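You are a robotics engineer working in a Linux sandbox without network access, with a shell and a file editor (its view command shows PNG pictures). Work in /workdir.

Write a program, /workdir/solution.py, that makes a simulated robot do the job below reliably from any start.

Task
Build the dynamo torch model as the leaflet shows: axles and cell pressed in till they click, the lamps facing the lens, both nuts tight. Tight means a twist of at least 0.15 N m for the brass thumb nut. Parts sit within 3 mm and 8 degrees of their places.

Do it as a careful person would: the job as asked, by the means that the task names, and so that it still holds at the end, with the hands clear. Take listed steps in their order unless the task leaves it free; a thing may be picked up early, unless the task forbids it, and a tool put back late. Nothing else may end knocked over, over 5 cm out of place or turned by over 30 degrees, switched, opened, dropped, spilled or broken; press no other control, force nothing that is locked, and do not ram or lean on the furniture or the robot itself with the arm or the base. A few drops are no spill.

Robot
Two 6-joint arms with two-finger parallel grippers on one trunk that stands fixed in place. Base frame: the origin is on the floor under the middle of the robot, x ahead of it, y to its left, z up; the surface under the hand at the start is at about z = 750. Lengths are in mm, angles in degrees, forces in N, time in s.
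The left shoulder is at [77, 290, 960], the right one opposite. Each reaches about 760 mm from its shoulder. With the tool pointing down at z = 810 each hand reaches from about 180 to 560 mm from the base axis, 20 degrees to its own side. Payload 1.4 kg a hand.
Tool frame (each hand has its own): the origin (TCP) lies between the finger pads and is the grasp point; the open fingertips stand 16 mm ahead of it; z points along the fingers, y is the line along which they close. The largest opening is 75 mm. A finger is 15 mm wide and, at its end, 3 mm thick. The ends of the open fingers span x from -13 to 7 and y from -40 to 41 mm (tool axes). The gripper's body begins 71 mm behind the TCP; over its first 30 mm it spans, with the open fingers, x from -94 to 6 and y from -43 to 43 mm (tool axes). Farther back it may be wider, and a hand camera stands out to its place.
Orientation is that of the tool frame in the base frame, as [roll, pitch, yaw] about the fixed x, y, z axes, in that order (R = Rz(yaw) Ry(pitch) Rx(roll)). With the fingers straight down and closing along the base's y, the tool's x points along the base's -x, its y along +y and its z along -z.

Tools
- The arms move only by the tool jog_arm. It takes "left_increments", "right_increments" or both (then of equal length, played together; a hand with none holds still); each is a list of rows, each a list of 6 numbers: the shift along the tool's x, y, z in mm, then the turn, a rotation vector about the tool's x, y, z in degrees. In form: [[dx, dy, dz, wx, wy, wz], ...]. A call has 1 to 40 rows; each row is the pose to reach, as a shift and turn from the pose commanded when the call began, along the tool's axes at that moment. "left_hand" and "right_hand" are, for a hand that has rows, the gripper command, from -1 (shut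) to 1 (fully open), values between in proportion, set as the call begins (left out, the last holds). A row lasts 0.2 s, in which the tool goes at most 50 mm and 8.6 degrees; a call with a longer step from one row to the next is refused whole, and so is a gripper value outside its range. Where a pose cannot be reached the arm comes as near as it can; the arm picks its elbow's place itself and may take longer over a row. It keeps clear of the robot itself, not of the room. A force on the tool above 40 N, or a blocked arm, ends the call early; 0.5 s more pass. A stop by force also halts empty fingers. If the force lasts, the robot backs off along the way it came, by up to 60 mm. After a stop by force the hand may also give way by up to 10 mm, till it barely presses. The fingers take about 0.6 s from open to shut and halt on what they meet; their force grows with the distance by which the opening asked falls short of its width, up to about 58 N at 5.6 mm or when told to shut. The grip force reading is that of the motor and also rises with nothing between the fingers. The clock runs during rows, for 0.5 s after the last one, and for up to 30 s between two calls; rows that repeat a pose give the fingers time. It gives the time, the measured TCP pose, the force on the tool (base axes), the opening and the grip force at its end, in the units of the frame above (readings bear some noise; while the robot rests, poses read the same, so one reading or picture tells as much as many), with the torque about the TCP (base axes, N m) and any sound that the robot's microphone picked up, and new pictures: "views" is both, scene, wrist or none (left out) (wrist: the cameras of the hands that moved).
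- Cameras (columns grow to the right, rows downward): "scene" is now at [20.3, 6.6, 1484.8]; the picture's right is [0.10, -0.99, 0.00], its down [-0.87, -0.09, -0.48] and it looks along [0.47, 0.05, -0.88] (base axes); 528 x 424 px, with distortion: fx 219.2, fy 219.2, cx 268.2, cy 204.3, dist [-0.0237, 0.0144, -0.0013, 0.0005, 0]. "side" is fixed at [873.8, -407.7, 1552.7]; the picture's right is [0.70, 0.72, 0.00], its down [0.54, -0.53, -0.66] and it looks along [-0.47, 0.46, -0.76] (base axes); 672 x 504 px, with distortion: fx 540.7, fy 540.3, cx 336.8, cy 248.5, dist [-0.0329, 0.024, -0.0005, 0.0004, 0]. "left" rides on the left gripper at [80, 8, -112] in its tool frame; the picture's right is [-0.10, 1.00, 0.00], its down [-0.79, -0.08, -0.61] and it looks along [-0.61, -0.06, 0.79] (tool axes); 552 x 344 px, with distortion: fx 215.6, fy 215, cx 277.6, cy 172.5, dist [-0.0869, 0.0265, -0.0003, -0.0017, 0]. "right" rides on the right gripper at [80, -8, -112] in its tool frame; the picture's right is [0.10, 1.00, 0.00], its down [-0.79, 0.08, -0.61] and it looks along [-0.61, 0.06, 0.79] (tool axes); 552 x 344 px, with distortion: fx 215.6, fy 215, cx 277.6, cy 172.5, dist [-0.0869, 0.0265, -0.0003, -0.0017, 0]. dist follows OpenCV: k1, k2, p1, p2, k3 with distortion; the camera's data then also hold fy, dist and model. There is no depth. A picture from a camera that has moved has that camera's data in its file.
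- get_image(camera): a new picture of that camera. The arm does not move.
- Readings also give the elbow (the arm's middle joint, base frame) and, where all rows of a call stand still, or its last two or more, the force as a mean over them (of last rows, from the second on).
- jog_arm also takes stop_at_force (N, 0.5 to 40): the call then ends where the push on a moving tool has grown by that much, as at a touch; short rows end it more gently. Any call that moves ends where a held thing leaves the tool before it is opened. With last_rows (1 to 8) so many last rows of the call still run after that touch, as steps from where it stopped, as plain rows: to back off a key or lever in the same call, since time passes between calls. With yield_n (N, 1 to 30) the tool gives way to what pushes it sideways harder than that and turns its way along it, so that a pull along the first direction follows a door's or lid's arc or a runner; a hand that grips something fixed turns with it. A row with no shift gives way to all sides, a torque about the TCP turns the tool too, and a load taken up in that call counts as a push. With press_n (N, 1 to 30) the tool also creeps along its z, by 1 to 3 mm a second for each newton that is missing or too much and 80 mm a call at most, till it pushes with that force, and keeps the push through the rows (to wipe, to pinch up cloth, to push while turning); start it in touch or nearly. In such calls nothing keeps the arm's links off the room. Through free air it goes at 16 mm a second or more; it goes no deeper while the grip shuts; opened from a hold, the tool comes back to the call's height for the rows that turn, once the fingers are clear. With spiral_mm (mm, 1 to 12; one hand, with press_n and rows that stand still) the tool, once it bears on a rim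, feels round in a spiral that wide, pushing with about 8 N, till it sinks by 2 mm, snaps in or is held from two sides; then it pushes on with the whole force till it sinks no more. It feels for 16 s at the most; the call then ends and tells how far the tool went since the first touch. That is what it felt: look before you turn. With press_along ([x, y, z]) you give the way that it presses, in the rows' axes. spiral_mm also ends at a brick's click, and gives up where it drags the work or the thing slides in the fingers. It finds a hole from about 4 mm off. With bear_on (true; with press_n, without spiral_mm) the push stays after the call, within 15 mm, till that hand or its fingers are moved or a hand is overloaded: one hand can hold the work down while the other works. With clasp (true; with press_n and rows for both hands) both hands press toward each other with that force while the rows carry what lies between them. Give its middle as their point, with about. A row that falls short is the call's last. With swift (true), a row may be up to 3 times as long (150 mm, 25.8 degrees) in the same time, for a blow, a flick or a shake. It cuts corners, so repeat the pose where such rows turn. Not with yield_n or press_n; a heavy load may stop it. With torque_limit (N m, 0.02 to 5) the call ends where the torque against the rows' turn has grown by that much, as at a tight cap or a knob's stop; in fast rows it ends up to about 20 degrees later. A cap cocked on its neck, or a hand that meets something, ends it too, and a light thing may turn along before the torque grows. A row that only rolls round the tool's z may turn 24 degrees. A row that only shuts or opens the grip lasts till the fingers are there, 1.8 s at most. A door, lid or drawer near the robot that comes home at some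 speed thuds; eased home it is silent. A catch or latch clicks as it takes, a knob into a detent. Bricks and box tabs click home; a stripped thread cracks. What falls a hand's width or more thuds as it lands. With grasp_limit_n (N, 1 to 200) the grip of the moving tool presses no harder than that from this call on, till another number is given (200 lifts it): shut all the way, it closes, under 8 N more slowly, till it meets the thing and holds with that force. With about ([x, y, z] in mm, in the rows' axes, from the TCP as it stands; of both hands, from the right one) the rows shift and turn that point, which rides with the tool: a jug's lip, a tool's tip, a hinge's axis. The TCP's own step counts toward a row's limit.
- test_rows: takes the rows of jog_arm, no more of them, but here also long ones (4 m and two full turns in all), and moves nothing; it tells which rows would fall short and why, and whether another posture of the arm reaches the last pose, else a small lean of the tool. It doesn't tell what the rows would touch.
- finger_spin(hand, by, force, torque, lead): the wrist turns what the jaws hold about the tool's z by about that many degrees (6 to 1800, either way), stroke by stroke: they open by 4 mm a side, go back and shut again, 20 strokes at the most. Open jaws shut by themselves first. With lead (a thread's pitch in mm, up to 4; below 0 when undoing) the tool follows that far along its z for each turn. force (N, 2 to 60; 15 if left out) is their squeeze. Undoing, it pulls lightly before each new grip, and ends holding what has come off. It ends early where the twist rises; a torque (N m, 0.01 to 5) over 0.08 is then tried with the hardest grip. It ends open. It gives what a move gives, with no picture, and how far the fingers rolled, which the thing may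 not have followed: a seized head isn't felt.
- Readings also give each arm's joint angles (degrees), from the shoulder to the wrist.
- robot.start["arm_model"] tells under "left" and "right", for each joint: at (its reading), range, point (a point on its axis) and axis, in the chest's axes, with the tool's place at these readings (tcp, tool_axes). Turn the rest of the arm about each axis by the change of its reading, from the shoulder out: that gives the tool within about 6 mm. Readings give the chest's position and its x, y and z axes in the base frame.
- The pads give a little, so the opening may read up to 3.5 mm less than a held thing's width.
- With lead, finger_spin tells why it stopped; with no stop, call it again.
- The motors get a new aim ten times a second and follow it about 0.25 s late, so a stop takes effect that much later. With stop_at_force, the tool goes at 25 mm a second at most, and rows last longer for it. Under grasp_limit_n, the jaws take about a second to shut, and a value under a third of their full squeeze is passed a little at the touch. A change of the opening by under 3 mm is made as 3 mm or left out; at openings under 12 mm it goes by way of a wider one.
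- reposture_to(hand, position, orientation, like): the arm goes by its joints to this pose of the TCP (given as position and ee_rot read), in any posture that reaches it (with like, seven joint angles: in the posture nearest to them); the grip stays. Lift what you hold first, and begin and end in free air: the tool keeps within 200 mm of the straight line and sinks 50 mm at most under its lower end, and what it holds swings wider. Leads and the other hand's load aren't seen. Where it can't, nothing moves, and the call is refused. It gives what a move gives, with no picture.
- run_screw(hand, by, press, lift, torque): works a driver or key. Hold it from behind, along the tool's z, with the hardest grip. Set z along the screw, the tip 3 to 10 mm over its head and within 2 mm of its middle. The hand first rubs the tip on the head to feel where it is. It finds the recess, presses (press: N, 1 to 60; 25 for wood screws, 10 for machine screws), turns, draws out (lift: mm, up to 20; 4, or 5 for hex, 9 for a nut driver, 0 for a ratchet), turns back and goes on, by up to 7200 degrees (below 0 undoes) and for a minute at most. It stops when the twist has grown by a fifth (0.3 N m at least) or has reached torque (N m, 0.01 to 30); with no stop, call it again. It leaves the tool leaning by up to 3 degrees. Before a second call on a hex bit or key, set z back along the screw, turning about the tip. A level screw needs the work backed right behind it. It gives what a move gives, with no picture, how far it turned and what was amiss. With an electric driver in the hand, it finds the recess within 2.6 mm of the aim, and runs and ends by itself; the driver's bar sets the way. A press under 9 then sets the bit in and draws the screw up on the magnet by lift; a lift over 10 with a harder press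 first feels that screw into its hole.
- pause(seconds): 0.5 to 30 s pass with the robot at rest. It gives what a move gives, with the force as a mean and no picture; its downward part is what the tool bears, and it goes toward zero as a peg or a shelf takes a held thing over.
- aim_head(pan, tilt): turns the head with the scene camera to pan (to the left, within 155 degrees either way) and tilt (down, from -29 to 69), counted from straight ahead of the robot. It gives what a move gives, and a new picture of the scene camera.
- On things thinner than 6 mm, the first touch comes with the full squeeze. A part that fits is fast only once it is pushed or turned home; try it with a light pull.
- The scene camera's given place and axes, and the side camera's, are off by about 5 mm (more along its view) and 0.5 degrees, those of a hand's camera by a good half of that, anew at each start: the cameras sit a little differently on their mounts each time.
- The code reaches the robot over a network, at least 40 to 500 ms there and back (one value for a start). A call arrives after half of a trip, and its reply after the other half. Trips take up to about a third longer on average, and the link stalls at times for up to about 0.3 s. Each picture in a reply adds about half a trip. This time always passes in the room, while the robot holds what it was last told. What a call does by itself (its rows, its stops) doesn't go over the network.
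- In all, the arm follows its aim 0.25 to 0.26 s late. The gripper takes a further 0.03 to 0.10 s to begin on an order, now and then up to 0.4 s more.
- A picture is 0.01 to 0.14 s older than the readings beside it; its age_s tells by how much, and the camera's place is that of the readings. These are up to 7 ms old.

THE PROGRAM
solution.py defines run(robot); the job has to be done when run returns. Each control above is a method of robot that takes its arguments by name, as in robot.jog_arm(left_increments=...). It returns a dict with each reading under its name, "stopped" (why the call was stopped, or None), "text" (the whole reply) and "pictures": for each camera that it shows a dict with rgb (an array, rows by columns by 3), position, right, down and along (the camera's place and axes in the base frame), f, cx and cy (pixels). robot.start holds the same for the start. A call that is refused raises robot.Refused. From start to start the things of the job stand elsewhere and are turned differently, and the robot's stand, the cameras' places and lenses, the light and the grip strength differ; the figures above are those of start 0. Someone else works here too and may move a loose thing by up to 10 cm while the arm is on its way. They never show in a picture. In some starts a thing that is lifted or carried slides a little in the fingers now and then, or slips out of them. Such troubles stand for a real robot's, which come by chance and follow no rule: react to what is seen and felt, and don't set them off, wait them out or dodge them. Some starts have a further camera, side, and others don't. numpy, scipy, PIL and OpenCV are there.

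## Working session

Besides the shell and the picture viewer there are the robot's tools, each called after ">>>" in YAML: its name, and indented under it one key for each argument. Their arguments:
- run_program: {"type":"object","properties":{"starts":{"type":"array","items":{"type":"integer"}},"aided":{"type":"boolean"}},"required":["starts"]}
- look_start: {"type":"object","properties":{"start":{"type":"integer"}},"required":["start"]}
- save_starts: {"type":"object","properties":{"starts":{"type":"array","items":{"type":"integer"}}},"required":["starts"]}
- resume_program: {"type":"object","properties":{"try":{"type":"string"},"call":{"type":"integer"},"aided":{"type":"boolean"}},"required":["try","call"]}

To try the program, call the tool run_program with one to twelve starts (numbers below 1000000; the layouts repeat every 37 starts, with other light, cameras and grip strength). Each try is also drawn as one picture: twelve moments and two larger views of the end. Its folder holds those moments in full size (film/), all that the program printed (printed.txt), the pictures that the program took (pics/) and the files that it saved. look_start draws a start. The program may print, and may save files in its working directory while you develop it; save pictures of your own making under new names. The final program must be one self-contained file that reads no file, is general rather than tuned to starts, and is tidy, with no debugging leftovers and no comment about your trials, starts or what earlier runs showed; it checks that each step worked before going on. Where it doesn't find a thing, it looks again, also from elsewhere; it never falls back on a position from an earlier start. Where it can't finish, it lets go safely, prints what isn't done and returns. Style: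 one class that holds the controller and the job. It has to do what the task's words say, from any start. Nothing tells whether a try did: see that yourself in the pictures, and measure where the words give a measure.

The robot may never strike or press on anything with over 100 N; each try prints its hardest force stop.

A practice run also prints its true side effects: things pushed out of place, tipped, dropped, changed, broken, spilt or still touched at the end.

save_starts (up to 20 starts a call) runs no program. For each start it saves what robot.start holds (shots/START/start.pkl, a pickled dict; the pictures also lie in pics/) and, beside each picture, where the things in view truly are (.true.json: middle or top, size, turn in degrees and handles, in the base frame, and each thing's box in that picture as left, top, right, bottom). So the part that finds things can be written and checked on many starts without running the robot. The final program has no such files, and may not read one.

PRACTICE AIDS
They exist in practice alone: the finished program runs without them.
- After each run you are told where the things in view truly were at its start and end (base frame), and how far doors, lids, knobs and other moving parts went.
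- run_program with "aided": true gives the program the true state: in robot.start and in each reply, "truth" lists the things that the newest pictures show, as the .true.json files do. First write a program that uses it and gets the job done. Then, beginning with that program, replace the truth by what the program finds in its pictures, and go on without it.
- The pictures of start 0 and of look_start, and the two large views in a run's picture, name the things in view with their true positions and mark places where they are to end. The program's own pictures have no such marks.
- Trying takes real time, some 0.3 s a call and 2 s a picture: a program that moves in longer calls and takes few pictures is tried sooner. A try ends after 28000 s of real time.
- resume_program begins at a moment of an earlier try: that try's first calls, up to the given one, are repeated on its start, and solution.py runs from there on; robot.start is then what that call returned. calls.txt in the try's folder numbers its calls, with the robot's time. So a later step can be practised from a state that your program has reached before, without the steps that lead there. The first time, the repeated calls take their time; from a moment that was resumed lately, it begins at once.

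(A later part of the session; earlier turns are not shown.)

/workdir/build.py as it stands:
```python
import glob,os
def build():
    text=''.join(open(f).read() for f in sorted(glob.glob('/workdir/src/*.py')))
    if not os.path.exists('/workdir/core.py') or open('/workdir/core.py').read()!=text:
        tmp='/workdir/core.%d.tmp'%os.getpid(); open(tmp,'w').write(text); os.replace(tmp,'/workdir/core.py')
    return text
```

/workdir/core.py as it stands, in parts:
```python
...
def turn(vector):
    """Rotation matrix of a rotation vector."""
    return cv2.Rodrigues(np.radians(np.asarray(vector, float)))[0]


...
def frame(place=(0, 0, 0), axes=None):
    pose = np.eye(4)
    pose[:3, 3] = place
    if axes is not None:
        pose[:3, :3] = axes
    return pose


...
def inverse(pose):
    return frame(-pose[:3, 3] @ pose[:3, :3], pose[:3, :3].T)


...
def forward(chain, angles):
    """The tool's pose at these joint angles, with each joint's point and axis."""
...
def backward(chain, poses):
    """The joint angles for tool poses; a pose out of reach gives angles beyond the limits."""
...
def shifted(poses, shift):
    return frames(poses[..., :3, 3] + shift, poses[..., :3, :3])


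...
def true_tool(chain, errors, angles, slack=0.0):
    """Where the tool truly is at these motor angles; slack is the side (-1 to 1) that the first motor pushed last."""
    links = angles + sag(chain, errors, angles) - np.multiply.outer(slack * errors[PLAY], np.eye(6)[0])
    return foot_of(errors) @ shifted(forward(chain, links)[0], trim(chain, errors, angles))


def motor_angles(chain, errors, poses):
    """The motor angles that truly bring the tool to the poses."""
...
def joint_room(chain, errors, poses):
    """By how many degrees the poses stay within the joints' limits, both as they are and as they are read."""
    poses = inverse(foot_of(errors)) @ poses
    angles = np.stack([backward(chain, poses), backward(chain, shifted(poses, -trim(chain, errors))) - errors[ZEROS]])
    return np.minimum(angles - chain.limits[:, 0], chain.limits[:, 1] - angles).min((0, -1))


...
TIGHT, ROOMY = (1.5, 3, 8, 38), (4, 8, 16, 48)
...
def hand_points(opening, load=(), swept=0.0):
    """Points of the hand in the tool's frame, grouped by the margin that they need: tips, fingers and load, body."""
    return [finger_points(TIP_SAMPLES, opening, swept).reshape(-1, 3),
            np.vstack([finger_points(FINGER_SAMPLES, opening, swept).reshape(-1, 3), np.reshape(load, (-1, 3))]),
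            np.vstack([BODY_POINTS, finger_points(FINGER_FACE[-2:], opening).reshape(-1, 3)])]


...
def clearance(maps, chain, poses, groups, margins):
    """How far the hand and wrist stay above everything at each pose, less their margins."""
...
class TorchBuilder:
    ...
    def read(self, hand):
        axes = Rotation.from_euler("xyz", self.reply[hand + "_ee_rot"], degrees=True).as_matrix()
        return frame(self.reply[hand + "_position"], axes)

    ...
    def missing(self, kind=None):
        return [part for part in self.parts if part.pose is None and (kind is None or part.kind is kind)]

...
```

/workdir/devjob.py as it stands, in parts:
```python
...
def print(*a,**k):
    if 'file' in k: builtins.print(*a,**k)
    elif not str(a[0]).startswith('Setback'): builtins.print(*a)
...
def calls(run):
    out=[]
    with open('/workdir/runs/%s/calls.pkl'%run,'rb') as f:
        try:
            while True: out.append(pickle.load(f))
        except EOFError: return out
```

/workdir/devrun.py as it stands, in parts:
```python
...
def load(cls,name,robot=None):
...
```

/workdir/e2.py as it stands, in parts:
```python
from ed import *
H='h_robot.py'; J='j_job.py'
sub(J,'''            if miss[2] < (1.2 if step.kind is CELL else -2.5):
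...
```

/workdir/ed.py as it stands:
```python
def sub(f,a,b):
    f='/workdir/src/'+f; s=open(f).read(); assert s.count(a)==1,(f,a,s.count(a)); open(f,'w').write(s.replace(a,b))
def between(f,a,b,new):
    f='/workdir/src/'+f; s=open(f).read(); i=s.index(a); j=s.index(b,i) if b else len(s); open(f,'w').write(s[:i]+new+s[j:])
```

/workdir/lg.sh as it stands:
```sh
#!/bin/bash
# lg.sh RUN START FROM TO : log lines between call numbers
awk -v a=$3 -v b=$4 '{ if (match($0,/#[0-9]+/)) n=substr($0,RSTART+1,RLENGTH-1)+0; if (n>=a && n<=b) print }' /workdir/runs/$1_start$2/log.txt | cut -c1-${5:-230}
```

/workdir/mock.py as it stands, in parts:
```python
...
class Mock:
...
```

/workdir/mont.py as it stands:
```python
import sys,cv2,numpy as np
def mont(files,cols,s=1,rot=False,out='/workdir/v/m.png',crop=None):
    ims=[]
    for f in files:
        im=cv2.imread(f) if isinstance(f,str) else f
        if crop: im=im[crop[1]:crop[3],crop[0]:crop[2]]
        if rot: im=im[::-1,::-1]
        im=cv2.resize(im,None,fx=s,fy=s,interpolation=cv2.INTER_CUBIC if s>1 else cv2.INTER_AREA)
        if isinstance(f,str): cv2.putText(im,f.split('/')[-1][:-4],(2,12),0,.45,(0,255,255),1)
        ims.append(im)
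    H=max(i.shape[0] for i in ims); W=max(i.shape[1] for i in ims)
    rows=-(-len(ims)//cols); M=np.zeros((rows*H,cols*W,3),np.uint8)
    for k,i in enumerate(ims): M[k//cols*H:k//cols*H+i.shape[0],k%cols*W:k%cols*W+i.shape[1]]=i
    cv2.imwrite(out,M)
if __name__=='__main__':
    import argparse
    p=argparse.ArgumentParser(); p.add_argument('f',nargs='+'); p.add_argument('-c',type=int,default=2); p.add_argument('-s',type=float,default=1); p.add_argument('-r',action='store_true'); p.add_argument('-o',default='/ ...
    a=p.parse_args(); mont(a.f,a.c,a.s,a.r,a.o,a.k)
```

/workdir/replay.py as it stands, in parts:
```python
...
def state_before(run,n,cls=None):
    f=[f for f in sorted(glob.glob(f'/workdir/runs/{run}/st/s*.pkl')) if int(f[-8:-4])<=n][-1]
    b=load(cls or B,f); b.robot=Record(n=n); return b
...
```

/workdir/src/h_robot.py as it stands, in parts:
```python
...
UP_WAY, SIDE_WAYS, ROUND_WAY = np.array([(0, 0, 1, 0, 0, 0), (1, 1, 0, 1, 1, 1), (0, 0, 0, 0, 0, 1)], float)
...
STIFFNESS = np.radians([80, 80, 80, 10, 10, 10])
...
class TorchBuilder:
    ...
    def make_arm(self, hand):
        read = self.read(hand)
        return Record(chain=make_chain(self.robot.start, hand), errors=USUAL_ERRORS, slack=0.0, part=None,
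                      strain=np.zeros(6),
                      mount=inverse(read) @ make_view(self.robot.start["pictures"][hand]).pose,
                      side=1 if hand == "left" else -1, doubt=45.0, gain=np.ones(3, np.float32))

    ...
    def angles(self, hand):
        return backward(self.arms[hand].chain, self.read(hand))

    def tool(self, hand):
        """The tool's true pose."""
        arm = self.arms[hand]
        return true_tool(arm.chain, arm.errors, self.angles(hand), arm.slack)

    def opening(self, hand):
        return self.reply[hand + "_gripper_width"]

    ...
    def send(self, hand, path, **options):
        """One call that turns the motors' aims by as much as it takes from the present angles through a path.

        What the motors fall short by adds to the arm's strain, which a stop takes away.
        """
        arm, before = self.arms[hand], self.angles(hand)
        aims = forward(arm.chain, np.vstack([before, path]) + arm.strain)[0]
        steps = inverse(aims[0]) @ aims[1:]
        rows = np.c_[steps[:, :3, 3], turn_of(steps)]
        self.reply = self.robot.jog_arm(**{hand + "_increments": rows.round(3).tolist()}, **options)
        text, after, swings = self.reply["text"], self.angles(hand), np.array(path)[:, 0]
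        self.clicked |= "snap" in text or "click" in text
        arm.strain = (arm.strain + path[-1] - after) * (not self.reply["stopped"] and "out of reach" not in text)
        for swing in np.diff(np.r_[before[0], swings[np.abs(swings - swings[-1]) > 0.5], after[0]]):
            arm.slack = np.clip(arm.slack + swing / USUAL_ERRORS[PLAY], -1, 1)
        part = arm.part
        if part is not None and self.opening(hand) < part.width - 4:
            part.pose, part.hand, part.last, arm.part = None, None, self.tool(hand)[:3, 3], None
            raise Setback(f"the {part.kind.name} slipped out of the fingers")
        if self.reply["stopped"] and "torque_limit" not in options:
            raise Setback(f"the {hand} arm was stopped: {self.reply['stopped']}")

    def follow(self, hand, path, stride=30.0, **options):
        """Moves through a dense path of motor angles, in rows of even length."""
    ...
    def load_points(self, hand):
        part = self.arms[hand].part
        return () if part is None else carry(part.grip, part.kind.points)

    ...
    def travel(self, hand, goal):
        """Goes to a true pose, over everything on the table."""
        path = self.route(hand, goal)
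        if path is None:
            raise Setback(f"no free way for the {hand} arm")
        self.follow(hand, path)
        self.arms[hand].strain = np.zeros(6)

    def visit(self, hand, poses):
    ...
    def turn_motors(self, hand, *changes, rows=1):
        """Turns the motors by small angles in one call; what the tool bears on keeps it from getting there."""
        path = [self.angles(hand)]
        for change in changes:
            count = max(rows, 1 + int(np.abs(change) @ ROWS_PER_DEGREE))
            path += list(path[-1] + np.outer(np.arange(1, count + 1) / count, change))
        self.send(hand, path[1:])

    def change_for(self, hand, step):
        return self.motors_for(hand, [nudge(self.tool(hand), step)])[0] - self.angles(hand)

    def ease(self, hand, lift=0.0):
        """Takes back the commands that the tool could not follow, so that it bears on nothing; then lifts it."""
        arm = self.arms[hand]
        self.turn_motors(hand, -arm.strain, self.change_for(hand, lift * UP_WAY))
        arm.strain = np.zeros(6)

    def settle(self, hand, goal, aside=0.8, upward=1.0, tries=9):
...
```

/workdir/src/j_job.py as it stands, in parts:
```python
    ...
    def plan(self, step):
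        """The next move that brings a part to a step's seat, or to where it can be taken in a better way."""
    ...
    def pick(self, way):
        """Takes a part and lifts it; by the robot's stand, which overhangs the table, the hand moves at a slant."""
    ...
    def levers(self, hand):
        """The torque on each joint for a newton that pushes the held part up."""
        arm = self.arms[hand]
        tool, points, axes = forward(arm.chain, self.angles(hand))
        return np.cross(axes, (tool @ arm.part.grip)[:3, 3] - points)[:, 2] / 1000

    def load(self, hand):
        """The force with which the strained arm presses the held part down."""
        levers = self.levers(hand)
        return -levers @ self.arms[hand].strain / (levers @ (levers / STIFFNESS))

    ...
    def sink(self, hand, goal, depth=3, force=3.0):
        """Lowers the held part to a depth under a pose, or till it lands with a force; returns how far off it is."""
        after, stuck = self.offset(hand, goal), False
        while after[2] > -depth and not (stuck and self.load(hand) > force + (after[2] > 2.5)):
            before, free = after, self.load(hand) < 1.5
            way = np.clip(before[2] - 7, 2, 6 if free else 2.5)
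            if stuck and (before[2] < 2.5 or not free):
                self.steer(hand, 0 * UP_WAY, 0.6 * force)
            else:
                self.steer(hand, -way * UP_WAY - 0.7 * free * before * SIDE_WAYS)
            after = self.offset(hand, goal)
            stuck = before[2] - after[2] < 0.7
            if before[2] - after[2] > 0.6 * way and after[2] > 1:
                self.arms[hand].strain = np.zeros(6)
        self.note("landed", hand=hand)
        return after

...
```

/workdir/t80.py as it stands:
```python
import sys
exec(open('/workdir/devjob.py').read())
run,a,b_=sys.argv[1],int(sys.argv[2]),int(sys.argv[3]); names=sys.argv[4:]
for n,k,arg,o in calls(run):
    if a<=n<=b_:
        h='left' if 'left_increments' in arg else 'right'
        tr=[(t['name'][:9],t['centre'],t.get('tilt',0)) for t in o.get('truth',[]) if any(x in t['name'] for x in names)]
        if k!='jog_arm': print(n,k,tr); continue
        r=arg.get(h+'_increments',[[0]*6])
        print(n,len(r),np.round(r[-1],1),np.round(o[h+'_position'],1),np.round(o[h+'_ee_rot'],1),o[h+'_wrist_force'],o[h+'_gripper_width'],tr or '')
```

```bash
cd /workdir; cat src/b_arm.py; cat replay.py; cat devrun.py
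```

```text
# ---------------------------------------------------------------- arm kinematics

DOWN = np.diag([-1.0, 1.0, -1.0])
MOVING_JOINTS = [0, 1, 3, 4, 5, 6]
SQUARE_POSTURE = np.array([0.0, 0.0, 90.0, 90.0, 90.0, 0.0])


def spin(axis, angles):
    """Rotation matrices about one unit axis for an array of angles."""
    angles = np.radians(np.asarray(angles, float))[..., None, None]
    cross = np.cross(np.eye(3), axis)
    return np.eye(3) + np.sin(angles) * cross + (1 - np.cos(angles)) * (cross @ cross)


def frames(places, axes):
    poses = np.zeros(np.broadcast_shapes(places.shape[:-1], axes.shape[:-2]) + (4, 4))
    poses[..., :3, :3], poses[..., :3, 3], poses[..., 3, 3] = axes, places, 1
    return poses


def forward(chain, angles):
    """The tool's pose at these joint angles, with each joint's point and axis."""
    moved, points, axes = np.eye(4), [], []
    for k, (point, axis) in enumerate(zip(chain.points, chain.axes)):
        about = spin(axis, angles[..., k] - chain.angles[k])
        moved = moved @ frames(point - about @ point, about)
        points.append(moved[..., :3, :3] @ point + moved[..., :3, 3])
        axes.append(moved[..., :3, :3] @ axis)
    return moved @ chain.tool, np.stack(points, -2), np.stack(axes, -2)


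def make_chain(start, hand):
    """An arm's joints in the base frame, brought to the square posture, with the lengths that its inverse needs."""
    model, chest = start["arm_model"][hand], np.array(start["chest position"], float)
    at, limits, points, axes = (np.array(model[key], float)[MOVING_JOINTS] for key in ("at", "range", "point", "axis"))
    given = Record(angles=at, points=points + chest, axes=unit(axes),
                   tool=frame(chest + model["tcp"], Rotation.from_matrix(np.array(model["tool_axes"]).T).as_matrix()))
    tool, points, axes = forward(given, SQUARE_POSTURE)
    points[:, 1], points[2, 0] = points[0, 1], points[1, 0]
    wrist = np.array([points[3, 0], points[0, 1], points[4, 2]])
    points[5] = wrist
    limits[2, 0] = heading((points[3] - points[2])[::2]) + 10
    return Record(angles=SQUARE_POSTURE, points=points, axes=np.round(axes), limits=limits,
                  tool=frame((tool[0, 3], points[0, 1], tool[2, 3]), DOWN),
                  wrist=(wrist - tool[:3, 3]) * (-1, 0, -1))


def backward(chain, poses):
    """The joint angles for tool poses; a pose out of reach gives angles beyond the limits."""
    base, shoulder, elbow, bend = chain.points[:4]
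    wrist = poses[..., :3, :3] @ chain.wrist + poses[..., :3, 3] - base
    swing = np.degrees(np.arctan2(wrist[..., 1], wrist[..., 0]))
    m = spin(Z, -swing) @ poses[..., :3, :3] @ DOWN
    pitch = np.arctan2(m[..., 0, 2], m[..., 2, 2])
    drop = bend[2] - chain.points[5, 2]
    out = length(wrist[..., :2]) + base[0] - shoulder[0] + drop * np.sin(pitch)
    up = wrist[..., 2] + base[2] - shoulder[2] + drop * np.cos(pitch)
    upper, fore = length(elbow - shoulder), length(bend - elbow)
    cosine = (out ** 2 + up ** 2 - upper ** 2 - fore ** 2) / (2 * upper * fore)
    fold = np.arccos(np.clip(cosine, -1, 1))
    lift = np.arctan2(out, up) - np.arctan2(fore * np.sin(fold), upper + fore * np.cos(fold))
    kink = np.arctan2(bend[2] - elbow[2], bend[0] - elbow[0])
    return np.stack([swing * chain.axes[0, 2], np.degrees(lift), np.degrees(fold + kink),
                     np.degrees(pitch - lift - fold - kink) + 180,
                     90 - np.degrees(np.arcsin(np.clip(m[..., 1, 2], -1, 1))) * chain.axes[4, 0],
                     np.degrees(np.arctan2(m[..., 1, 0], m[..., 1, 1])) * chain.axes[5, 2]], -1)


# An arm's errors: its joints' zeros, their give under the arm's weight, the camera's mount, the arm's foot, the
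# shift that makes up for the zeros in the trimmed posture (it fades as the arm stretches) and the first joint's play.
ZEROS, GIVE, MOUNT, FOOT = (slice(k, k + 6) for k in range(0, 24, 6))
TRIM, FADE, PLAY = slice(24, 27), 27, 28
USUAL_ERRORS = np.array([0, 0, .4, 0, 0, 0, 0, .05, -.02, .26, .26, 0] + [0] * 12 + [0, 0, -0.9, 27, 0.08])
ERROR_SPREAD = np.array([1, 1, 1, 3, 3, 3, .01, .04, .08, .25, .3, .01, 3, 3, 3, .3, .3, .3,
                         10, 10, 5, .4, .5, .6, 1.7, 1.7, 1.7, 3, .04])
TRIMMED_POSTURE = np.array([0.0, 32.0, 124.0, 24.0, 90.0, 0.0])
LINK_MASSES = np.array([0.8, 1.0, 0.4, 0.8])
LINKS_CARRIED = np.arange(6)[:, None] <= np.array([1, 2, 3, 5])


def sag(chain, errors, angles):
    """By how much the links' angles differ from the motors'."""
    tool, points, axes = forward(chain, angles)
    middles = np.stack([points[..., 1:3, :].mean(-2), points[..., 2:4, :].mean(-2), points[..., 4, :],
                        tool[..., :3, :] @ (-30, 0, -80, 1)], -2)
    moment = ((middles[..., None, :, :] - points[..., None, :]) * (LINKS_CARRIED * LINK_MASSES)[..., None]).sum(-2)
    return errors[ZEROS] + errors[GIVE] * (np.cross(moment, -0.00981 * Z) * axes).sum(-1)


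def trim(chain, errors, angles=None):
    """The shift of the tool that comes on top of the joints' errors."""
    tools = forward(chain, TRIMMED_POSTURE + np.outer((0, 1), sag(chain, errors, TRIMMED_POSTURE)))[0]
    shift = tools[0, :3, 3] - tools[1, :3, 3] + errors[TRIM]
    if angles is None:
        return shift
    shoulder, elbow, wrist = np.moveaxis(forward(chain, angles)[1][..., 1:4, :], -2, 0)
    fold = length(np.cross(unit(elbow - shoulder), unit(wrist - elbow)))
    return shift * np.minimum(1, errors[FADE] * fold / (np.abs(unit(wrist - shoulder) @ shift) + 1e-6))[..., None]


def shifted(poses, shift):
    return frames(poses[..., :3, 3] + shift, poses[..., :3, :3])


def foot_of(errors):
    return nudge(np.eye(4), errors[FOOT], np.array([350.0, 0.0, 780.0]))


def true_tool(chain, errors, angles, slack=0.0):
    """Where the tool truly is at these motor angles; slack is the side (-1 to 1) that the first motor pushed last."""
    links = angles + sag(chain, errors, angles) - np.multiply.outer(slack * errors[PLAY], np.eye(6)[0])
    return foot_of(errors) @ shifted(forward(chain, links)[0], trim(chain, errors, angles))


def motor_angles(chain, errors, poses):
    """The motor angles that truly bring the tool to the poses."""
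    poses, shift = inverse(foot_of(errors)) @ poses, trim(chain, errors)
    for _ in range(6):
        links = backward(chain, shifted(poses, -shift))
        angles = links - sag(chain, errors, links - errors[ZEROS])
        shift, before = trim(chain, errors, angles), shift
        if np.abs(shift - before).max() < 0.05:
            break
    return angles


def joint_room(chain, errors, poses):
    """By how many degrees the poses stay within the joints' limits, both as they are and as they are read."""
    poses = inverse(foot_of(errors)) @ poses
    angles = np.stack([backward(chain, poses), backward(chain, shifted(poses, -trim(chain, errors))) - errors[ZEROS]])
    return np.minimum(angles - chain.limits[:, 0], chain.limits[:, 1] - angles).min((0, -1))


def sighting_misses(chain, errors, mount, sightings):
    """How far each sighting of a landmark puts it from its place."""
    angles, slack, seen, places = (np.array([vars(s)[key] for s in sightings])
                                   for key in ("angles", "slack", "seen", "place"))
    implied = true_tool(chain, errors, angles, slack) @ nudge(mount, errors[MOUNT]) @ seen
    return np.c_[implied[:, :3, 3] - places[:, :3, 3], turn_of(places[:, :3, :3].swapaxes(1, 2) @ implied[:, :3, :3])]


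def fit_errors(chain, errors, mount, sightings):
    """The arm's errors that best explain its camera's sightings of landmarks."""
    def residuals(scaled):
        misses = sighting_misses(chain, USUAL_ERRORS + scaled * ERROR_SPREAD, mount, sightings)
        misses = (misses / [0.5, 0.5, 0.4, 0.4, 0.15, 0.12]).ravel()
        return np.r_[misses / (1 + (misses / 3) ** 2) ** 0.25, scaled]

    return USUAL_ERRORS + least_squares(residuals, (errors - USUAL_ERRORS) / ERROR_SPREAD, max_nfev=20).x * ERROR_SPREAD
import os; os.environ['OPENBLAS_NUM_THREADS']='1'
exec(open('/workdir/devjob.py').read())
import json
from mont import mont
def LOG(*a): builtins.print(*a,flush=True)
def state_before(run,n,cls=None):
    f=[f for f in sorted(glob.glob(f'/workdir/runs/{run}/st/s*.pkl')) if int(f[-8:-4])<=n][-1]
    b=load(cls or B,f); b.robot=Record(n=n); return b
def view_at(b,run,n,opening=None):
    calls=[int(l.split()[0]) for l in open(f'/workdir/runs/{run}/calls.txt') if 'get_image' in l]
    F=sorted([f for f in glob.glob(f'/workdir/runs/{run}/pics/*.json') if f.endswith(('left.json','right.json')) and not os.path.basename(f).startswith('000')],key=lambda f:int(os.path.basename(f).split('_')[0]))
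    f=F[calls.index(n)]; hand=f.split('_')[-1][:-5]; d=json.load(open(f)); d['rgb']=cv2.imread(f[:-5]+'.png')[...,::-1]
    read=make_view(d).pose@inverse(b.arms[hand].mount)
    b.reply={**b.reply,hand+'_position':read[:3,3],hand+'_ee_rot':Rotation.from_matrix(read[:3,:3]).as_euler('xyz',degrees=True)}
    if opening is not None: b.reply[hand+'_gripper_width']=opening
    b.robot.get_image=lambda camera:{'pictures':{hand:d}}
    return hand,b.look(hand)
"""dev harness: runs src/*.py with logging"""
import glob,pickle,time,os,sys,traceback
import numpy as np,cv2
cv2.setNumThreads(1)
np.set_printoptions(precision=2,suppress=True,linewidth=170)
exec(open('/workdir/build.py').read()); exec(compile(build(),'/workdir/core.py','exec'))
def slim(v):
    d=dict(vars(v)); d['rgb']=np.clip(d['rgb'],0,255).astype(np.uint8); d['hidden']=None if d['hidden'] is None else np.packbits(d['hidden'],axis=1); return d
def fat(d):
    v=Record(**d); v.gain=d.get('gain',np.ones(3,np.float32)); v.hidden=None if v.hidden is None else np.unpackbits(v.hidden,axis=1)[:,:v.rgb.shape[1]]>0; return v
KINDS={k.name:k for k in SEARCH_ORDER}
class _P(pickle.Pickler):
    def persistent_id(s,o):
        if isinstance(o,Record) and 'lookalikes' in vars(o): return o.name
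class _U(pickle.Unpickler):
    def persistent_load(s,n): return KINDS[n]
def dump(b,name,**extra):
    d={k:v for k,v in vars(b).items() if k not in('robot','maps','sky','reply','log','note','send','views')}
    d['reply']={k:v for k,v in b.reply.items() if k!='pictures'}; d['fmt']=2
    d.update(extra)
    with open(name,'wb') as f: _P(f).dump(d)
def load(cls,name,robot=None):
    d=_U(open(name,'rb')).load(); b=cls.__new__(cls); vars(b).update(d); b.robot=robot
    if robot is not None: b.reply=robot.start
    if d.get('fmt')!=2:
        b.steps=[make_step(*e) for e in LEAFLET]
        base=dict(certain=True,last=None,way=None,width=0.,checked=True,level=True,failures=0)
        b.parts=[Record(**{**base,**p,'kind':KINDS[p['kind']],'step':None if p['step'] is None else b.steps[p['step']]}) for p in d['parts']]
        b.arms={h:Record(**{**a,'part':None if a['part'] is None else b.parts[a['part']]}) for h,a in d['arms'].items()}
        b.clicked,b.case_lost,b.setbacks,b.dice=False,False,0,np.random.default_rng(0)
        for a in b.arms.values(): vars(a).setdefault('strain',np.zeros(6))
        for p in b.parts:
            if p.step is not None: p.step.part=p; p.step.done=True
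    else:
        for s,e in zip(b.steps,LEAFLET):
            for k,v in vars(make_step(*e)).items():
                if k not in('part','done'): setattr(s,k,v)
    for p in b.parts: vars(p).setdefault('certain',True); vars(p).setdefault('inspected',False); vars(p).setdefault('stations',[])
    if 'views' in d: b.views=[fat(v) for v in d['views']]
    b.map_room(); return b
def LOG(*a):
    with open('log.txt','a') as f: print(*a,file=f)
def desc(k,f): return 'm%.2f %s t%.0f %s%s'%(f.merit,carry(f.pose,k.middle).round(),np.degrees(np.arccos(np.clip(f.pose[2,2],-1,1))),'flat' if getattr(f,'level',0) else '','' if not np.isfinite(getattr(f,'lead',np.inf)) else ' lead %.1f'%f.lead)
```

```bash
cd /workdir; cat > t81.py <<'E'
exec(open('/workdir/replay.py').read())
for S in (22,5,10):
    run='046_start%d'%S
    b=state_before(run,99999)
    st=pickle.load(open('shots/%d/start.pkl'%S,'rb'))
    def rd(o,h): return frame(o[h+'_position'],Rotation.from_euler('xyz',o[h+'_ee_rot'],degrees=True).as_matrix())
    cmd={h:rd(st,h) for h in HANDS}; out={h:[] for h in HANDS}; stops=[]
    for n,k,a,o in calls(run):
        if k!='jog_arm': continue
        for h in HANDS:
            if h+'_increments' in a:
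                r=np.array(a[h+'_increments'][-1]); cmd[h]=cmd[h]@frame(r[:3],turn(r[3:]))
                if o['stopped'] or 'out of reach' in o['text']: cmd[h]=rd(o,h); stops.append((n,h[0]))
                elif len(a[h+'_increments'])>6 and len(a[h+'_increments'])!=37:
                    c=b.arms[h].chain; out[h].append(np.r_[n,backward(c,cmd[h])-backward(c,rd(o,h)),gap(cmd[h],rd(o,h))[:3]])
    print(S,stops)
    for h in HANDS:
        A=np.array(out[h]); 
        for part in np.array_split(A,4): print(h,int(part[0,0]),part[:,1:].mean(0),part[:,1:].std(0))
E
python t81.py
```

```text
22 [(75, 'l'), (872, 'l')]
left 1 [ 0.02  0.01 -0.04  0.03  0.04  0.03  0.04 -0.06  0.25] [0.11 0.41 0.52 0.4  0.24 0.2  0.61 0.65 1.82]
left 123 [ 0.01  0.11 -0.22  0.15  0.02  0.01 -0.06 -0.2  -0.01] [0.14 0.44 0.64 0.38 0.28 0.19 0.78 0.79 1.73]
left 275 [-0.    0.   -0.21  0.14  0.1  -0.    0.55 -0.16  0.95] [0.13 0.38 0.28 0.29 0.21 0.23 1.21 0.78 1.75]
left 845 [-0.09 -0.06 -0.05 -0.1   0.08 -0.31  1.    1.03  0.86] [0.13 0.35 0.45 0.27 0.31 0.37 1.09 0.79 1.45]
right 2 [ 0.13 -0.12  0.17 -0.15  0.08 -0.06 -0.41  0.59 -0.09] [0.12 0.39 0.33 0.23 0.26 0.24 0.8  0.89 1.57]
right 277 [ 0.25 -0.22  0.44 -0.35  0.22  0.02 -1.07  0.5  -0.37] [0.14 0.34 0.27 0.23 0.23 0.18 0.82 0.81 1.74]
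right 519 [ 0.1  -0.27  0.36 -0.34  0.02 -0.05 -0.43  0.72  0.42] [0.19 0.31 0.24 0.24 0.37 0.24 0.73 0.68 1.5 ]
right 952 [ 0.14 -0.43  0.37 -0.25  0.1  -0.03 -0.81  0.86  1.64] [0.19 0.31 0.37 0.35 0.33 0.22 0.59 0.52 1.68]
5 [(578, 'l')]
left 1 [-0.05  0.02  0.04 -0.07 -0.01  0.01 -0.06  0.39 -0.25] [0.17 0.34 0.62 0.4  0.21 0.23 1.44 1.06 1.97]
left 223 [-0.12  0.14  0.19 -0.32  0.02 -0.11  0.24  0.69 -1.31] [0.16 0.27 0.36 0.34 0.23 0.26 1.16 0.87 1.88]
left 357 [-0.13 -0.06  0.26 -0.31  0.07 -0.16  0.31  1.08 -0.48] [0.18 0.58 0.87 0.55 0.38 0.23 1.38 1.1  2.51]
left 533 [-0.04 -0.03 -0.17  0.07  0.03  0.05  0.46 -0.26  0.83] [0.14 0.38 0.49 0.33 0.2  0.24 1.2  0.85 1.77]
right 2 [-0.01  0.08 -0.11  0.12  0.01 -0.08  0.41 -0.43 -0.24] [0.19 0.27 0.53 0.44 0.15 0.27 0.92 1.41 2.71]
right 124 [ 0.08  0.02  0.01  0.06 -0.03  0.04 -1.23  1.25 -0.3 ] [0.2  0.53 0.66 0.49 0.18 0.21 0.92 0.88 1.52]
right 535 [ 0.17  0.27 -0.05 -0.15  0.    0.06  0.12  1.23 -1.58] [0.13 0.4  0.37 0.31 0.22 0.33 0.94 0.57 1.87]
right 597 [ 0.13  0.46 -0.1  -0.25  0.01  0.16 -0.06  1.6  -2.57] [0.14 0.5  0.51 0.34 0.18 0.34 0.63 1.12 1.99]
10 []
left 1 [ 0.09  0.03  0.02  0.01 -0.09  0.12 -0.75 -1.01 -0.06] [0.25 0.37 0.41 0.21 0.25 0.17 1.33 1.45 2.25]
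left 175 [ 0.08  0.22 -0.28  0.17  0.04  0.04  0.4  -0.29 -0.12] [0.18 0.31 0.32 0.32 0.24 0.22 0.96 0.75 1.48]
left 276 [ 0.06  0.02 -0.3   0.14 -0.05 -0.    0.49 -0.52  1.22] [0.25 0.55 0.66 0.44 0.4  0.24 1.4  1.98 1.49]
left 354 [-0.01  0.15 -0.34  0.15 -0.03 -0.02  0.97 -0.59  0.41] [0.19 0.29 0.23 0.18 0.21 0.12 0.8  0.73 1.59]
right 2 [ 0.04 -0.15  0.23 -0.14  0.02  0.03 -0.26  0.08  0.43] [0.23 0.42 1.01 0.62 0.22 0.27 0.41 1.92 1.82]
right 98 [-0.06  0.09 -0.25  0.1  -0.02 -0.03 -0.   -0.68  0.43] [0.09 0.47 0.82 0.45 0.25 0.17 1.06 1.27 2.3 ]
right 457 [-0.09  0.21 -0.1   0.07  0.   -0.13  0.06 -0.49 -0.69] [0.09 0.2  0.19 0.19 0.18 0.25 0.76 0.84 1.35]
right 475 [-0.08  0.09 -0.16 -0.16 -0.27 -0.18  1.86 -0.13  0.37] [0.21 0.27 0.17 0.08 0.07 0.24 1.04 0.26 1.66]
```

```bash
cd /workdir; python t80.py 046_start22 719 729 zzz | cut -c1-200; python t80.py 046_start22 755 761 zzz | cut -c1-200; python t80.py 046_start8 146 156 zzz | cut -c1-200; ./lg.sh 046 8 135 154
```

```text
719 2 [-1.   0.3  1.7 -0.1 -0.2  0. ] [464.2  91.9 861.9] [-172.4  -18.4  -94.6] [0.2, -0.7, 2.4] 53.4 
720 2 [-6.9  6.3  6.8 -1.4 -1.6 -0.4] [462.8  92.4 854.5] [-172.8  -17.3  -95. ] [1.5, -3.1, 1.1] 53.4 
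721 2 [ 0.2 -0.3  5.9  0.2  0.3 -0.2] [463.2  92.1 846.5] [-172.7  -16.2  -95. ] [0.2, -1.5, 4.6] 53.4 
722 2 [ 0.8 -1.   3.2  0.1  0.8 -0.3] [463.3  91.9 846.4] [-172.6  -16.4  -95. ] [-0.4, -0.6, 7.3] 53.4 
723 2 [-5.9  5.8  6.8 -1.2 -0.8 -0.6] [463.   92.5 845.7] [-172.4  -16.8  -95.1] [0.8, -1.9, 7.2] 53.4 
724 2 [ 11.5 -10.1 -11.4   3.    0.9   2. ] [463.2  91.5 846.8] [-172.1  -16.8  -95.4] [0.9, -1.1, 3.8] 53.4 
725 1 [0. 0. 0. 0. 0. 0.] [459.6  99.9 839.2] [-172.8  -14.   -94.7] [-0.4, 0.8, 0.7] 62.3 
726 6 [ 12.8  -5.5 -43.1  -0.   -0.   -0. ] [455.2 101.2 871.8] [-175.1  -13.   -94.3] [0.4, -0.1, -0.4] 62.3 
727 get_image []
728 17 [-332.9  170.8 -249.6  -11.5  -15.3   49.6] [ 292.8  491.1 1024.5] [ 177.     4.2 -143.2] [0.1, -0.1, -0.4] 62.3 
729 9 [ 50.3 145.8 167.6 -31.    9.6 -31.9] [ 351.8 -370.7  835.9] [149.    2.1 171.6] [0.5, -0.8, -0.9] 23.8 
755 1 [0. 0. 0. 0. 0. 0.] [307.9  52.2 787.5] [-179.8    9.   -88.4] [0.0, -0.2, 0.0] 32.2 
756 6 [ -6.4  -0.1 -44.5  -0.    0.    0. ] [307.1  49.1 826.2] [179.8   8.5 -88.5] [0.0, -0.5, -0.1] 32.2 
757 24 [ 524.8   38.2 -256.8   12.5    1.9  132.1] [ 284.3 -508.2 1002.3] [179.    2.6 138.9] [1.1, -0.6, 0.9] 32.2 
758 18 [ 210.7 -333.5  181.4   30.8   19.3    5.6] [328.6 116.9 813.2] [-151.3  -12.5 -153.1] [-0.9, 0.2, 0.0] 62.3 
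759 3 [-1.  19.8  0.1 -4.5 -0.9 -1.2] [319.  129.  803.6] [-155.6  -12.4 -151.7] [0.7, -0.4, 0.2] 62.3 
760 1 [0. 0. 0. 0. 0. 0.] [318.7 130.  803.2] [-156.   -12.6 -151.8] [-0.9, -0.7, 0.0] 66.4 
761 5 [  6.3 -12.  -26.6  -0.    0.   -0. ] [317.2 130.8 830.4] [-156.3  -12.9 -151.7] [1.1, 0.2, -0.4] 66.4 
146 1 [-0.8  2.2  7.2 -0.5 -0.7 -0.1] [ 443.7 -245.   814.4] [-176.5    9.5  -90.7] [-1.9, -1.0, 20.1] 61.2 
147 1 [-0.6  2.1  6.5 -0.3 -0.6 -0.2] [ 443.9 -244.6  813.6] [-176.6    9.6  -90.4] [-1.6, -1.5, 23.8] 61.2 
148 1 [-0.3  2.3  5.5 -0.2 -0.5  0.1] [ 443.8 -244.5  813.1] [-176.5    9.6  -90.6] [-1.6, -1.0, 27.1] 61.2 
149 1 [-0.4  2.2  5.1 -0.3 -0.5 -0.1] [ 443.2 -244.4  812.3] [-176.5    9.5  -90.6] [-0.8, -0.8, 28.8] 61.3 
150 1 [-0.7  1.5  4.4 -0.3 -0.6 -0.1] [ 442.1 -244.5  811. ] [-176.7    9.6  -90.6] [-2.1, -2.2, 32.0] 61.3 
151 1 [-0.9  0.2  3.3 -0.1 -0.5 -0.1] [ 441.2 -244.6  808.7] [-177.     9.7  -90.7] [-0.9, -2.2, 32.2] 61.3 
152 1 [0. 0. 0. 0. 0. 0.] [ 436.3 -245.3  808.2] [-178.     9.7  -91.1] [-4.0, -2.7, 30.7] 0.0 
153 1 [0. 0. 0. 0. 0. 0.] [ 461.6 -241.6  812. ] [-172.3   10.5  -89.8] [-2.1, -2.8, 28.5] 59.5 
154 4 [ -6.3  -4.2 -22.9  -0.   -0.    0. ] [ 463.6 -240.1  818.2] [-172.    10.9  -89.1] [-0.6, -1.6, 18.5] 59.4 
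155 4 [ -1.3 -32.7 -48.5   8.4   3.   -0.8] [ 465.  -242.1  822.5] [-171.5   10.3  -89.3] [-0.1, -0.4, 1.7] 59.6 
156 1 [0. 0. 0. 0. 0. 0.] [ 466.4 -241.9  823.1] [-171.    10.3  -89. ] [0.9, 0.4, 1.1] 63.6 
   #137 verify m1.29 [-0.3 -0.   1.   0.8  0.1 -1. ] [([467.0, -17.0, 804.0], 0)]
02:30 #137 t183 cpu7 STEP 13 lens try 0
#137 PLAN lens right SEAT merit 5.9 w50 pitch 7 -> 7 tcp [-2.  0. -5.] from [ 433. -240.  800.] to [464. -32. 826.] cpu 0.5
   #140 sight m0.61 [ 5.4  0.5  0.  -0.   0.  -0. ] [([437.0, -245.0, 780.0], 0)]
    settle 8 [ 1.2  1.5 -1.   0.4 -0.2  0.2]
   #152 closed 0.0 40.4
#154 SETBACK the right arm fell short
```

```bash
cd /workdir; for s in 0 4 5 7 8 10 13 17 22 23 29 36; do awk -v s=$s '/PLAN/{p=$0} /sight m/{ m=substr($3,2)+0; if (m<0.62) { split(p,a," "); print s, a[3],a[4],a[5], substr(p,index(p,"from"),22), $0; getline; print "      ", substr($0,1,100); if ($0 ~ /SETBACK/) {getline; getline; print "      ", substr($0,1,100)} } }' runs/046_start$s/log.txt; done | cut -c1-210
```

```text
4 axle right SEAT from [ 595. -228.  814    #42 sight m0.46 [ 0.5  0.1  0.  -0.   0.   0. ] [([587.0, -225.0, 787.0], 0)]
          #48 closed 6.6 49.9
4 black pinion left from [259. 374. 762.]     #175 sight m0.59 [-0.4 -0.4  0.   0.   0.   0. ] [([265.0, 375.0, 761.0], 90)]
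          #181 closed 20.6 49.8
5 axle right RELAY1 from [ 590. -135.  814    #60 sight m0.56 [-2.  -0.3 -0.   0.  -0.  -0. ] [([587.0, -134.0, 787.0], 0)]
          #71 closed 6.7 53.2
5 black pinion left from [382. 541. 761.]     #215 sight m0.57 [ 0.4 -0.5  0.   0.  -0.   0. ] [([378.0, 550.0, 761.0], 90)]
          #221 closed 20.7 52.8
5 lever left SEAT from [378. 354. 760.]     #313 sight m0.50 [ 0.8  1.   0.  -0.  -0.   0.2] [([373.0, 406.0, 765.0], 0)]
          #318 closed 12.9 52.5
7 coil left SEAT from [392. 261. 772.]     #104 sight m0.54 [ 0.9 -0.4 -0.   0.   0.  -0. ] [([392.0, 260.0, 766.0], 0)]
          #110 closed 43.0 59.9
7 lever left SEAT from [267. 260. 761.]     #191 sight m0.00 [ 0.1  0.4 -0.  -0.   0.  -0. ] [([310.0, 281.0, 765.0], 0)]
       #191 SETBACK the lever is no longer where it was
          #200 inspected lever m1.17 [309. 282. 766.] t0 flat
8 lens right SEAT from [ 433. -240.  800    #140 sight m0.61 [ 5.4  0.5  0.  -0.   0.  -0. ] [([437.0, -245.0, 780.0], 0)]
           settle 8 [ 1.2  1.5 -1.   0.4 -0.2  0.2]
8 nut right RELAY1 from [ 309. -296.  752    #427 sight m0.59 [ 1.2 -1.4  0.  -0.   0.   0. ] []
          #432 closed 23.8 52.7
10 cell right SEAT from [ 406. -230.  760    #458 sight m0.29 [-0.1 -0.6 -0.   0.  -0.   0. ] []
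       #458 SETBACK the cell is no longer where it was
          #467 inspected cell m0.71 [ 407. -230.  773.] t0 flat lead 3.1
13 axle right SEAT from [ 522. -130.  760    #93 sight m0.51 [-1.6  0.9  0.  -0.   0.   0. ] [([523.0, -130.0, 787.0], 0)]
          #98 closed 6.6 58.1
13 switch left SEAT from [244. -70. 761.]     #360 sight m0.30 [-1.1 -4.1 -0.  -0.  -0.   0. ] [([246.0, -71.0, 770.0], 0)]
       #360 SETBACK the switch is no longer where it was
          #370 inspected switch m0.74 [243. -71. 771.] t0 flat lead 2.4
13 switch left SEAT from [243. -71. 760.]     #374 sight m0.56 [ 1.5 -0.7 -0.  -0.   0.  -0. ] [([246.0, -71.0, 770.0], 0)]
          #379 closed 12.7 58.1
17 axle right SEAT from [ 536. -174.  814    #114 sight m0.57 [ 0.1  0.9  0.   0.  -0.   0. ] [([537.0, -175.0, 787.0], 0)]
          #123 closed 6.5 56.7
17 black pinion left from [434. 514. 761.]     #191 sight m0.39 [-0.8  2.5  0.  -0.  -0.  -0. ] [([436.0, 501.0, 761.0], 90)]
       #191 SETBACK the black pinion is no longer where it was
          #200 inspected black pinion m0.62 [437. 504. 761.] t90 flat
17 black pinion left from [440. 492. 761.]     #203 sight m0.45 [ 0.7  1.3  0.  -0.  -0.  -0. ] [([436.0, 501.0, 761.0], 90)]
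          #208 closed 20.9 57.4
17 lever left SEAT from [312. 446. 761.]     #305 sight m0.54 [-0.6  0.8  0.   0.  -0.   0.2] [([330.0, 395.0, 765.0], 0)]
          #308 closed 12.6 57.4
22 nut right RELAY1 from [ 349. -331.  762    #737 sight m0.60 [ 1.6 -0.1 -0.   0.   0.  -0. ] []
          #741 closed 23.2 56.1
22 nut left SEAT from [316.  49. 760.]     #770 sight m0.03 [ 0.1 -4.4  0.   0.  -0.  -0. ] []
          #774 closed 0.0 39.8
22 nut left SEAT from [340. 126. 761.]     #801 sight m0.58 [-0.3 -0.5  0.  -0.   0.   0. ] []
          #805 closed 23.8 56.2
22 nut right SEAT from [ 296. -351.  754    #898 sight m0.52 [ 1.4  1.3 -0.   0.  -0.   0. ] []
          #906 closed 14.8 56.1
22 nut right SEAT from [ 299. -343.  754    #920 sight m0.58 [ 3.2 -0.9 -0.   0.   0.   0. ] []
          #923 closed 23.2 56.0
23 axle right SEAT from [ 598. -125.  814    #128 sight m0.59 [ 0.8  1.1  0.   0.   0.  -0. ] [([587.0, -125.0, 787.0], 0)]
          #136 closed 6.4 54.2
23 lever left SEAT from [380. 361. 760.]     #274 sight m0.53 [ 0.6  1.5  0.  -0.  -0.  -0. ] [([366.0, 413.0, 765.0], 0)]
          #277 closed 12.8 53.4
23 flywheel left SEAT from [562. 360. 760.]     #333 sight m0.05 [ 0.2  2.5  0.  -0.  -0.  -0. ] []
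       #333 SETBACK the flywheel is no longer where it was
          #342 inspected flywheel m0.04 [578. 381. 768.] t5 
29 lamp board right from [250. -67. 760.]     #104 sight m0.42 [-1.5 -0.1  0.  -0.   0.  -0. ] [([245.0, -66.0, 780.0], 0)]
          #109 closed 49.1 58.2
29 nut left SEAT from [ 231. -138.  760    #560 sight m0.51 [ 1.2  0.  -0.   0.  -0.   0. ] []
          #563 closed 23.2 57.9
29 nut right RELAY1 from [ 171. -188.  762    #672 sight m0.39 [ 2.1 -3.1  0.  -0.   0.   0. ] []
       #672 SETBACK the nut is no longer where it was
          #681 inspected nut m0.61 [ 180. -186.  762.] t90 flat
29 nut left RELAY1 from [ 187. -185.  762    #685 sight m0.05 [ 2.2  1.3 -0.  -0.   0.   0. ] []
          #693 closed 23.8 57.7
29 nut left RELAY1 from [468. 136. 772.]     #721 sight m0.60 [ 0.  -0.2  0.  -0.  -0.  -0. ] []
          #729 closed 23.2 58.5
36 nut left RELAY3 from [ 216. -142.  765    #563 sight m0.40 [ 2.4 -0.8 -0.  -0.   0.   0. ] []
          #572 closed 23.8 51.7
36 nut left RELAY1 from [364. 457. 775.]     #657 sight m0.24 [ 0.3  4.7 -0.  -0.  -0.  -0. ] []
          #660 closed 23.0 51.8
```

```bash
cd /workdir; cat mock.py; cat ed.py; cat build.py; python t80.py 046_start7 31 37 zzz | cut -c1-200; python t80.py 046_start36 115 121 zzz | cut -c1-200
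```

```text
exec(open('replay.py').read())
class Mock:
    Refused=ValueError; n=0
    def __init__(s,b): s.b=b; s.C={h:b.read(h) for h in HANDS}; s.floor=-1e9
    def jog_arm(s,**a):
        s.n+=1; r=dict(s.b.reply); r['text']=''; r['stopped']=None
        for h in HANDS:
            if h+'_increments' in a:
                R=np.array(a[h+'_increments']); assert len(R)<=40; P=[np.eye(4)]+[frame(x[:3],turn(x[3:])) for x in R]
                for p,q in zip(P,P[1:]): g=gap(q,p); assert length(g[:3])<=50 and length(g[3:])<=8.6,g
                s.C[h]=s.C[h]@P[-1]; T=s.C[h]; ch=s.b.arms[h].chain
                if s.b.arms[h].part is not None:
                    q=qc=backward(ch,T); G=s.b.arms[h].part.grip; F=0
                    for _ in range(60):
                        tool,pt,ax=forward(ch,q); lev=np.cross(ax,(tool@G)[:3,3]-pt)[:,2]/1000; pen=s.floor-(true_tool(ch,s.b.arms[h].errors,q)@G)[2,3]
                        F=max(0,F+.5*pen/1000/(lev@np.radians(lev/STIFFNESS))); q=.5*q+.5*(qc+F*lev/STIFFNESS)
                    T=forward(ch,q)[0]
                r[h+'_position']=T[:3,3]; r[h+'_ee_rot']=Rotation.from_matrix(T[:3,:3]).as_euler('xyz',degrees=True)
        return r
if __name__=='__main__':
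    b=load(B,'runs/044_start0/st/s0143.pkl'); b.robot=m=Mock(b); hand='right'; part=b.arms[hand].part; b.arms[hand].strain=np.zeros(6); step=b.steps[0]
    seat=part.way.end; b.travel(hand,shifted(seat@inverse(part.grip),20*Z)); m.floor=seat[2,3]+5
    print(b.feel_in(hand,seat,0*Z,step,np.ones(900),2),m.n); b.straighten(hand,seat); print(b.slide(hand,seat)); b.wiggle(hand,4); print(b.slide(hand,seat),m.n)
    b.release(hand,seat); b.travel(hand,b.park_pose(hand)); print(m.n)
def sub(f,a,b):
    f='/workdir/src/'+f; s=open(f).read(); assert s.count(a)==1,(f,a,s.count(a)); open(f,'w').write(s.replace(a,b))
def between(f,a,b,new):
    f='/workdir/src/'+f; s=open(f).read(); i=s.index(a); j=s.index(b,i) if b else len(s); open(f,'w').write(s[:i]+new+s[j:])
import glob,os
def build():
    text=''.join(open(f).read() for f in sorted(glob.glob('/workdir/src/*.py')))
    if not os.path.exists('/workdir/core.py') or open('/workdir/core.py').read()!=text:
        tmp='/workdir/core.%d.tmp'%os.getpid(); open(tmp,'w').write(text); os.replace(tmp,'/workdir/core.py')
    return text
31 6 [  4.8  -0.3 -44.7  -0.    0.   -0. ] [365.1 111.3 857. ] [-179.8   -5.1  -18.5] [0.1, -0.4, 0.0] 16.6 
32 get_image []
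33 1 [0. 0. 0. 0. 0. 0.] [365.2 111.3 857.1] [-179.8   -5.1  -18.5] [0.0, -0.6, -0.5] 16.6 
34 2 [-2.1  1.3 10.8 -0.7 -0.5  0. ] [364.3 112.3 852.9] [-179.6   -4.6  -18.5] [0.7, 0.4, 0.3] 16.6 
35 1 [0. 0. 0. 0. 0. 0.] [364.3 112.1 853.4] [-179.7   -4.3  -18.5] [-0.3, -0.4, 0.0] 20.5 
36 5 [  2.8  -0.2 -29.9   0.    0.    0. ] [364.2 112.1 882.3] [-179.8   -4.3  -18.5] [-0.4, -1.5, 0.2] 20.5 
37 14 [150.9 193.5  43.9  21.3  16.1  86.7] [ 450.3 -118.6  849.3] [-152.     2.5 -105.4] [0.0, 1.1, -0.9] 20.5 
115 6 [ -3.3  -1.2 -44.9  -0.    0.    0. ] [374.8  45.6 870.5] [-178.9    4.9  -95. ] [0.7, -0.1, 0.2] 58.0 
116 get_image []
117 1 [0. 0. 0. 0. 0. 0.] [375.   45.6 872.9] [-178.7    5.2  -95. ] [0.9, -0.3, -0.1] 61.0 
118 2 [ 0.5  0.8  6.2 -0.2  0.2 -0. ] [375.5  46.8 871.5] [-178.5    5.4  -95. ] [0.1, 0.2, -0.3] 61.0 
119 1 [0. 0. 0. 0. 0. 0.] [375.5  47.  871.4] [-178.5    5.4  -94.8] [0.3, 0.4, 0.4] 65.0 
120 4 [ -2.2  -0.8 -29.9  -0.    0.   -0. ] [374.2  45.2 898.7] [-178.8    5.   -94.7] [-0.7, -0.5, -0.8] 65.0 
121 16 [336.9 102.3  32.8 -20.4 -13.5  84.3] [ 247.  -276.4  836.5] [ 153.2   -1.7 -179.2] [-0.4, -0.3, 0.5] 65.0 
```

```bash
cd /workdir; cp -r src src_046; python - <<'E'
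exec(open('ed.py').read())
sub('h_robot.py','''slack=0.0, part=None,
                      strain=np.zeros(6),
                      mount''','''slack=0.0, part=None,
                      lead=np.zeros(6), idle=np.zeros(6),
                      mount''')
between('h_robot.py','        What the motors fall short by adds','        steps = inverse(aims[0])','''        What the motors fall short by adds to the lead of their aims, which a stop takes away.
        """
        arm, before = self.arms[hand], self.angles(hand)
        aims = forward(arm.chain, np.vstack([before, path]) + arm.lead)[0]
''')
sub('h_robot.py','''arm.strain = (arm.strain + path[-1] - after) *''','''arm.lead = (arm.lead + path[-1] - after) *''')
sub('h_robot.py','''        self.follow(hand, path)
        self.arms[hand].strain = np.zeros(6)
''','''        self.follow(hand, path)
        self.arms[hand].idle = self.arms[hand].lead
''')
sub('h_robot.py','''        self.turn_motors(hand, -arm.strain, self.change_for(hand, lift * UP_WAY))
        arm.strain = np.zeros(6)
''','''        self.turn_motors(hand, -arm.lead, self.change_for(hand, lift * UP_WAY))
        arm.idle = np.zeros(6)
''')
sub('j_job.py','''        levers = self.levers(hand)
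        return -levers @ self.arms[hand].strain / (levers @ (levers / STIFFNESS))''','''        arm, levers = self.arms[hand], self.levers(hand)
        return levers @ (arm.idle - arm.lead) / (levers @ (levers / STIFFNESS))''')
sub('j_job.py','''                self.arms[hand].strain = np.zeros(6)''','''                self.arms[hand].idle = self.arms[hand].lead''')
s=open('devrun.py').read()
s=s.replace("    for p in b.parts: vars(p).setdefault('certain',True)","    for a in b.arms.values(): vars(a).setdefault('lead',np.zeros(6)); vars(a).setdefault('idle',np.zeros(6))\n    for p in b.parts: vars(p).setdefault('certain',True)")
open('devrun.py','w').write(s)
E
cat > t82.py <<'E'
exec(open('mock.py').read().split("if __name__")[0])
def dbg(b,hand,goal):
    arm,start,groups=b.arms[hand],b.tool(hand),hand_points(b.opening(hand),b.load_points(hand))
    hr=lambda ang: clearance(b.sky,arm.chain,true_tool(arm.chain,arm.errors,ang),groups,ROOMY)-arm.doubt
    for name,pose in (('start',start),('goal',goal)):
        poses=shifted(pose,np.arange(0,200,5.)[:,None]*Z); jr=joint_room(arm.chain,arm.errors,poses); n=np.cumprod(np.r_[True,jr[1:]>.5]).sum()
        ang=motor_angles(arm.chain,arm.errors,poses[:n]); print(name,pose[:3,3].round(),ang[0].round(),'->',ang[-1].round(),'n',n,hr(ang).round())
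class D(B):
    def save(s,**k): pass
    def route(s,hand,goal):
        p=super().route(hand,goal)
        if p is None: print('NO WAY',hand,'missing',len(s.missing())); dbg(s,hand,goal)
        return p
for run,n,k in (('046_start7',32,1),('046_start36',116,12)):
    b=state_before(run,n,D); b.robot=Mock(b); b.robot.truth={}
    way=b.plan(b.steps[k])
    try: b.pick(way)
    except Exception as e: print(repr(e))
E
python t82.py 2>&1 | cut -c1-260
```

```text
#0 PLAN axle right SEAT merit 6.5 w8 pitch 0 -> 0 tcp [-0.  0. 16.] from [ 488. -169.  814.] to [386.  65. 833.] cpu 1.3
NO WAY right missing 1
start [367. 117. 856.] [  60.   58.   48.   73.   95. -102.] -> [  60.   58.   37.   83.   95. -102.] n 9 [ 5. 10. 15. 20. 25. 30. 35. 40. 45.]
goal [ 488. -169.  848.] [13. 54. 55. 71. 88. 32.] -> [13. 55. 40. 86. 88. 32.] n 13 [-285. -280. -275. -270. -265. -260. -255. -250. -245. -240. -235. -230. -225.]
#0 PLAN reflector right RELAY1 (direct 2.5) merit 6.4 w50 pitch 0 -> 0 tcp [-5.  0. 35.] from [ 241. -254.  751.] to [ 309. -153.  760.] cpu 1.6
NO WAY right missing 1
start [378.  38. 865.] [ 50.  53.  51.  71.  88. -35.] -> [ 50.  56.  32.  87.  88. -35.] n 13 [22. 27. 32. 37. 42. 47. 52. 57. 62. 67. 72. 77. 82.]
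goal [ 237. -257.  821.] [ 21.   3. 141.  38.  93. -14.] -> [ 21.  -9. 105.  86.  93. -14.] n 40 [-587. -582. -577. -572. -567. -562. -557. -552. -547. -542. -537. -532. -527. -522. -517. -512. -507. -502. -497. -492. -487. -482. -477. -472. -467. -462. -457. 
 -447. -442. -437. -432. -427. -422. -417. -412. -407. -402. -397. -392.]
```

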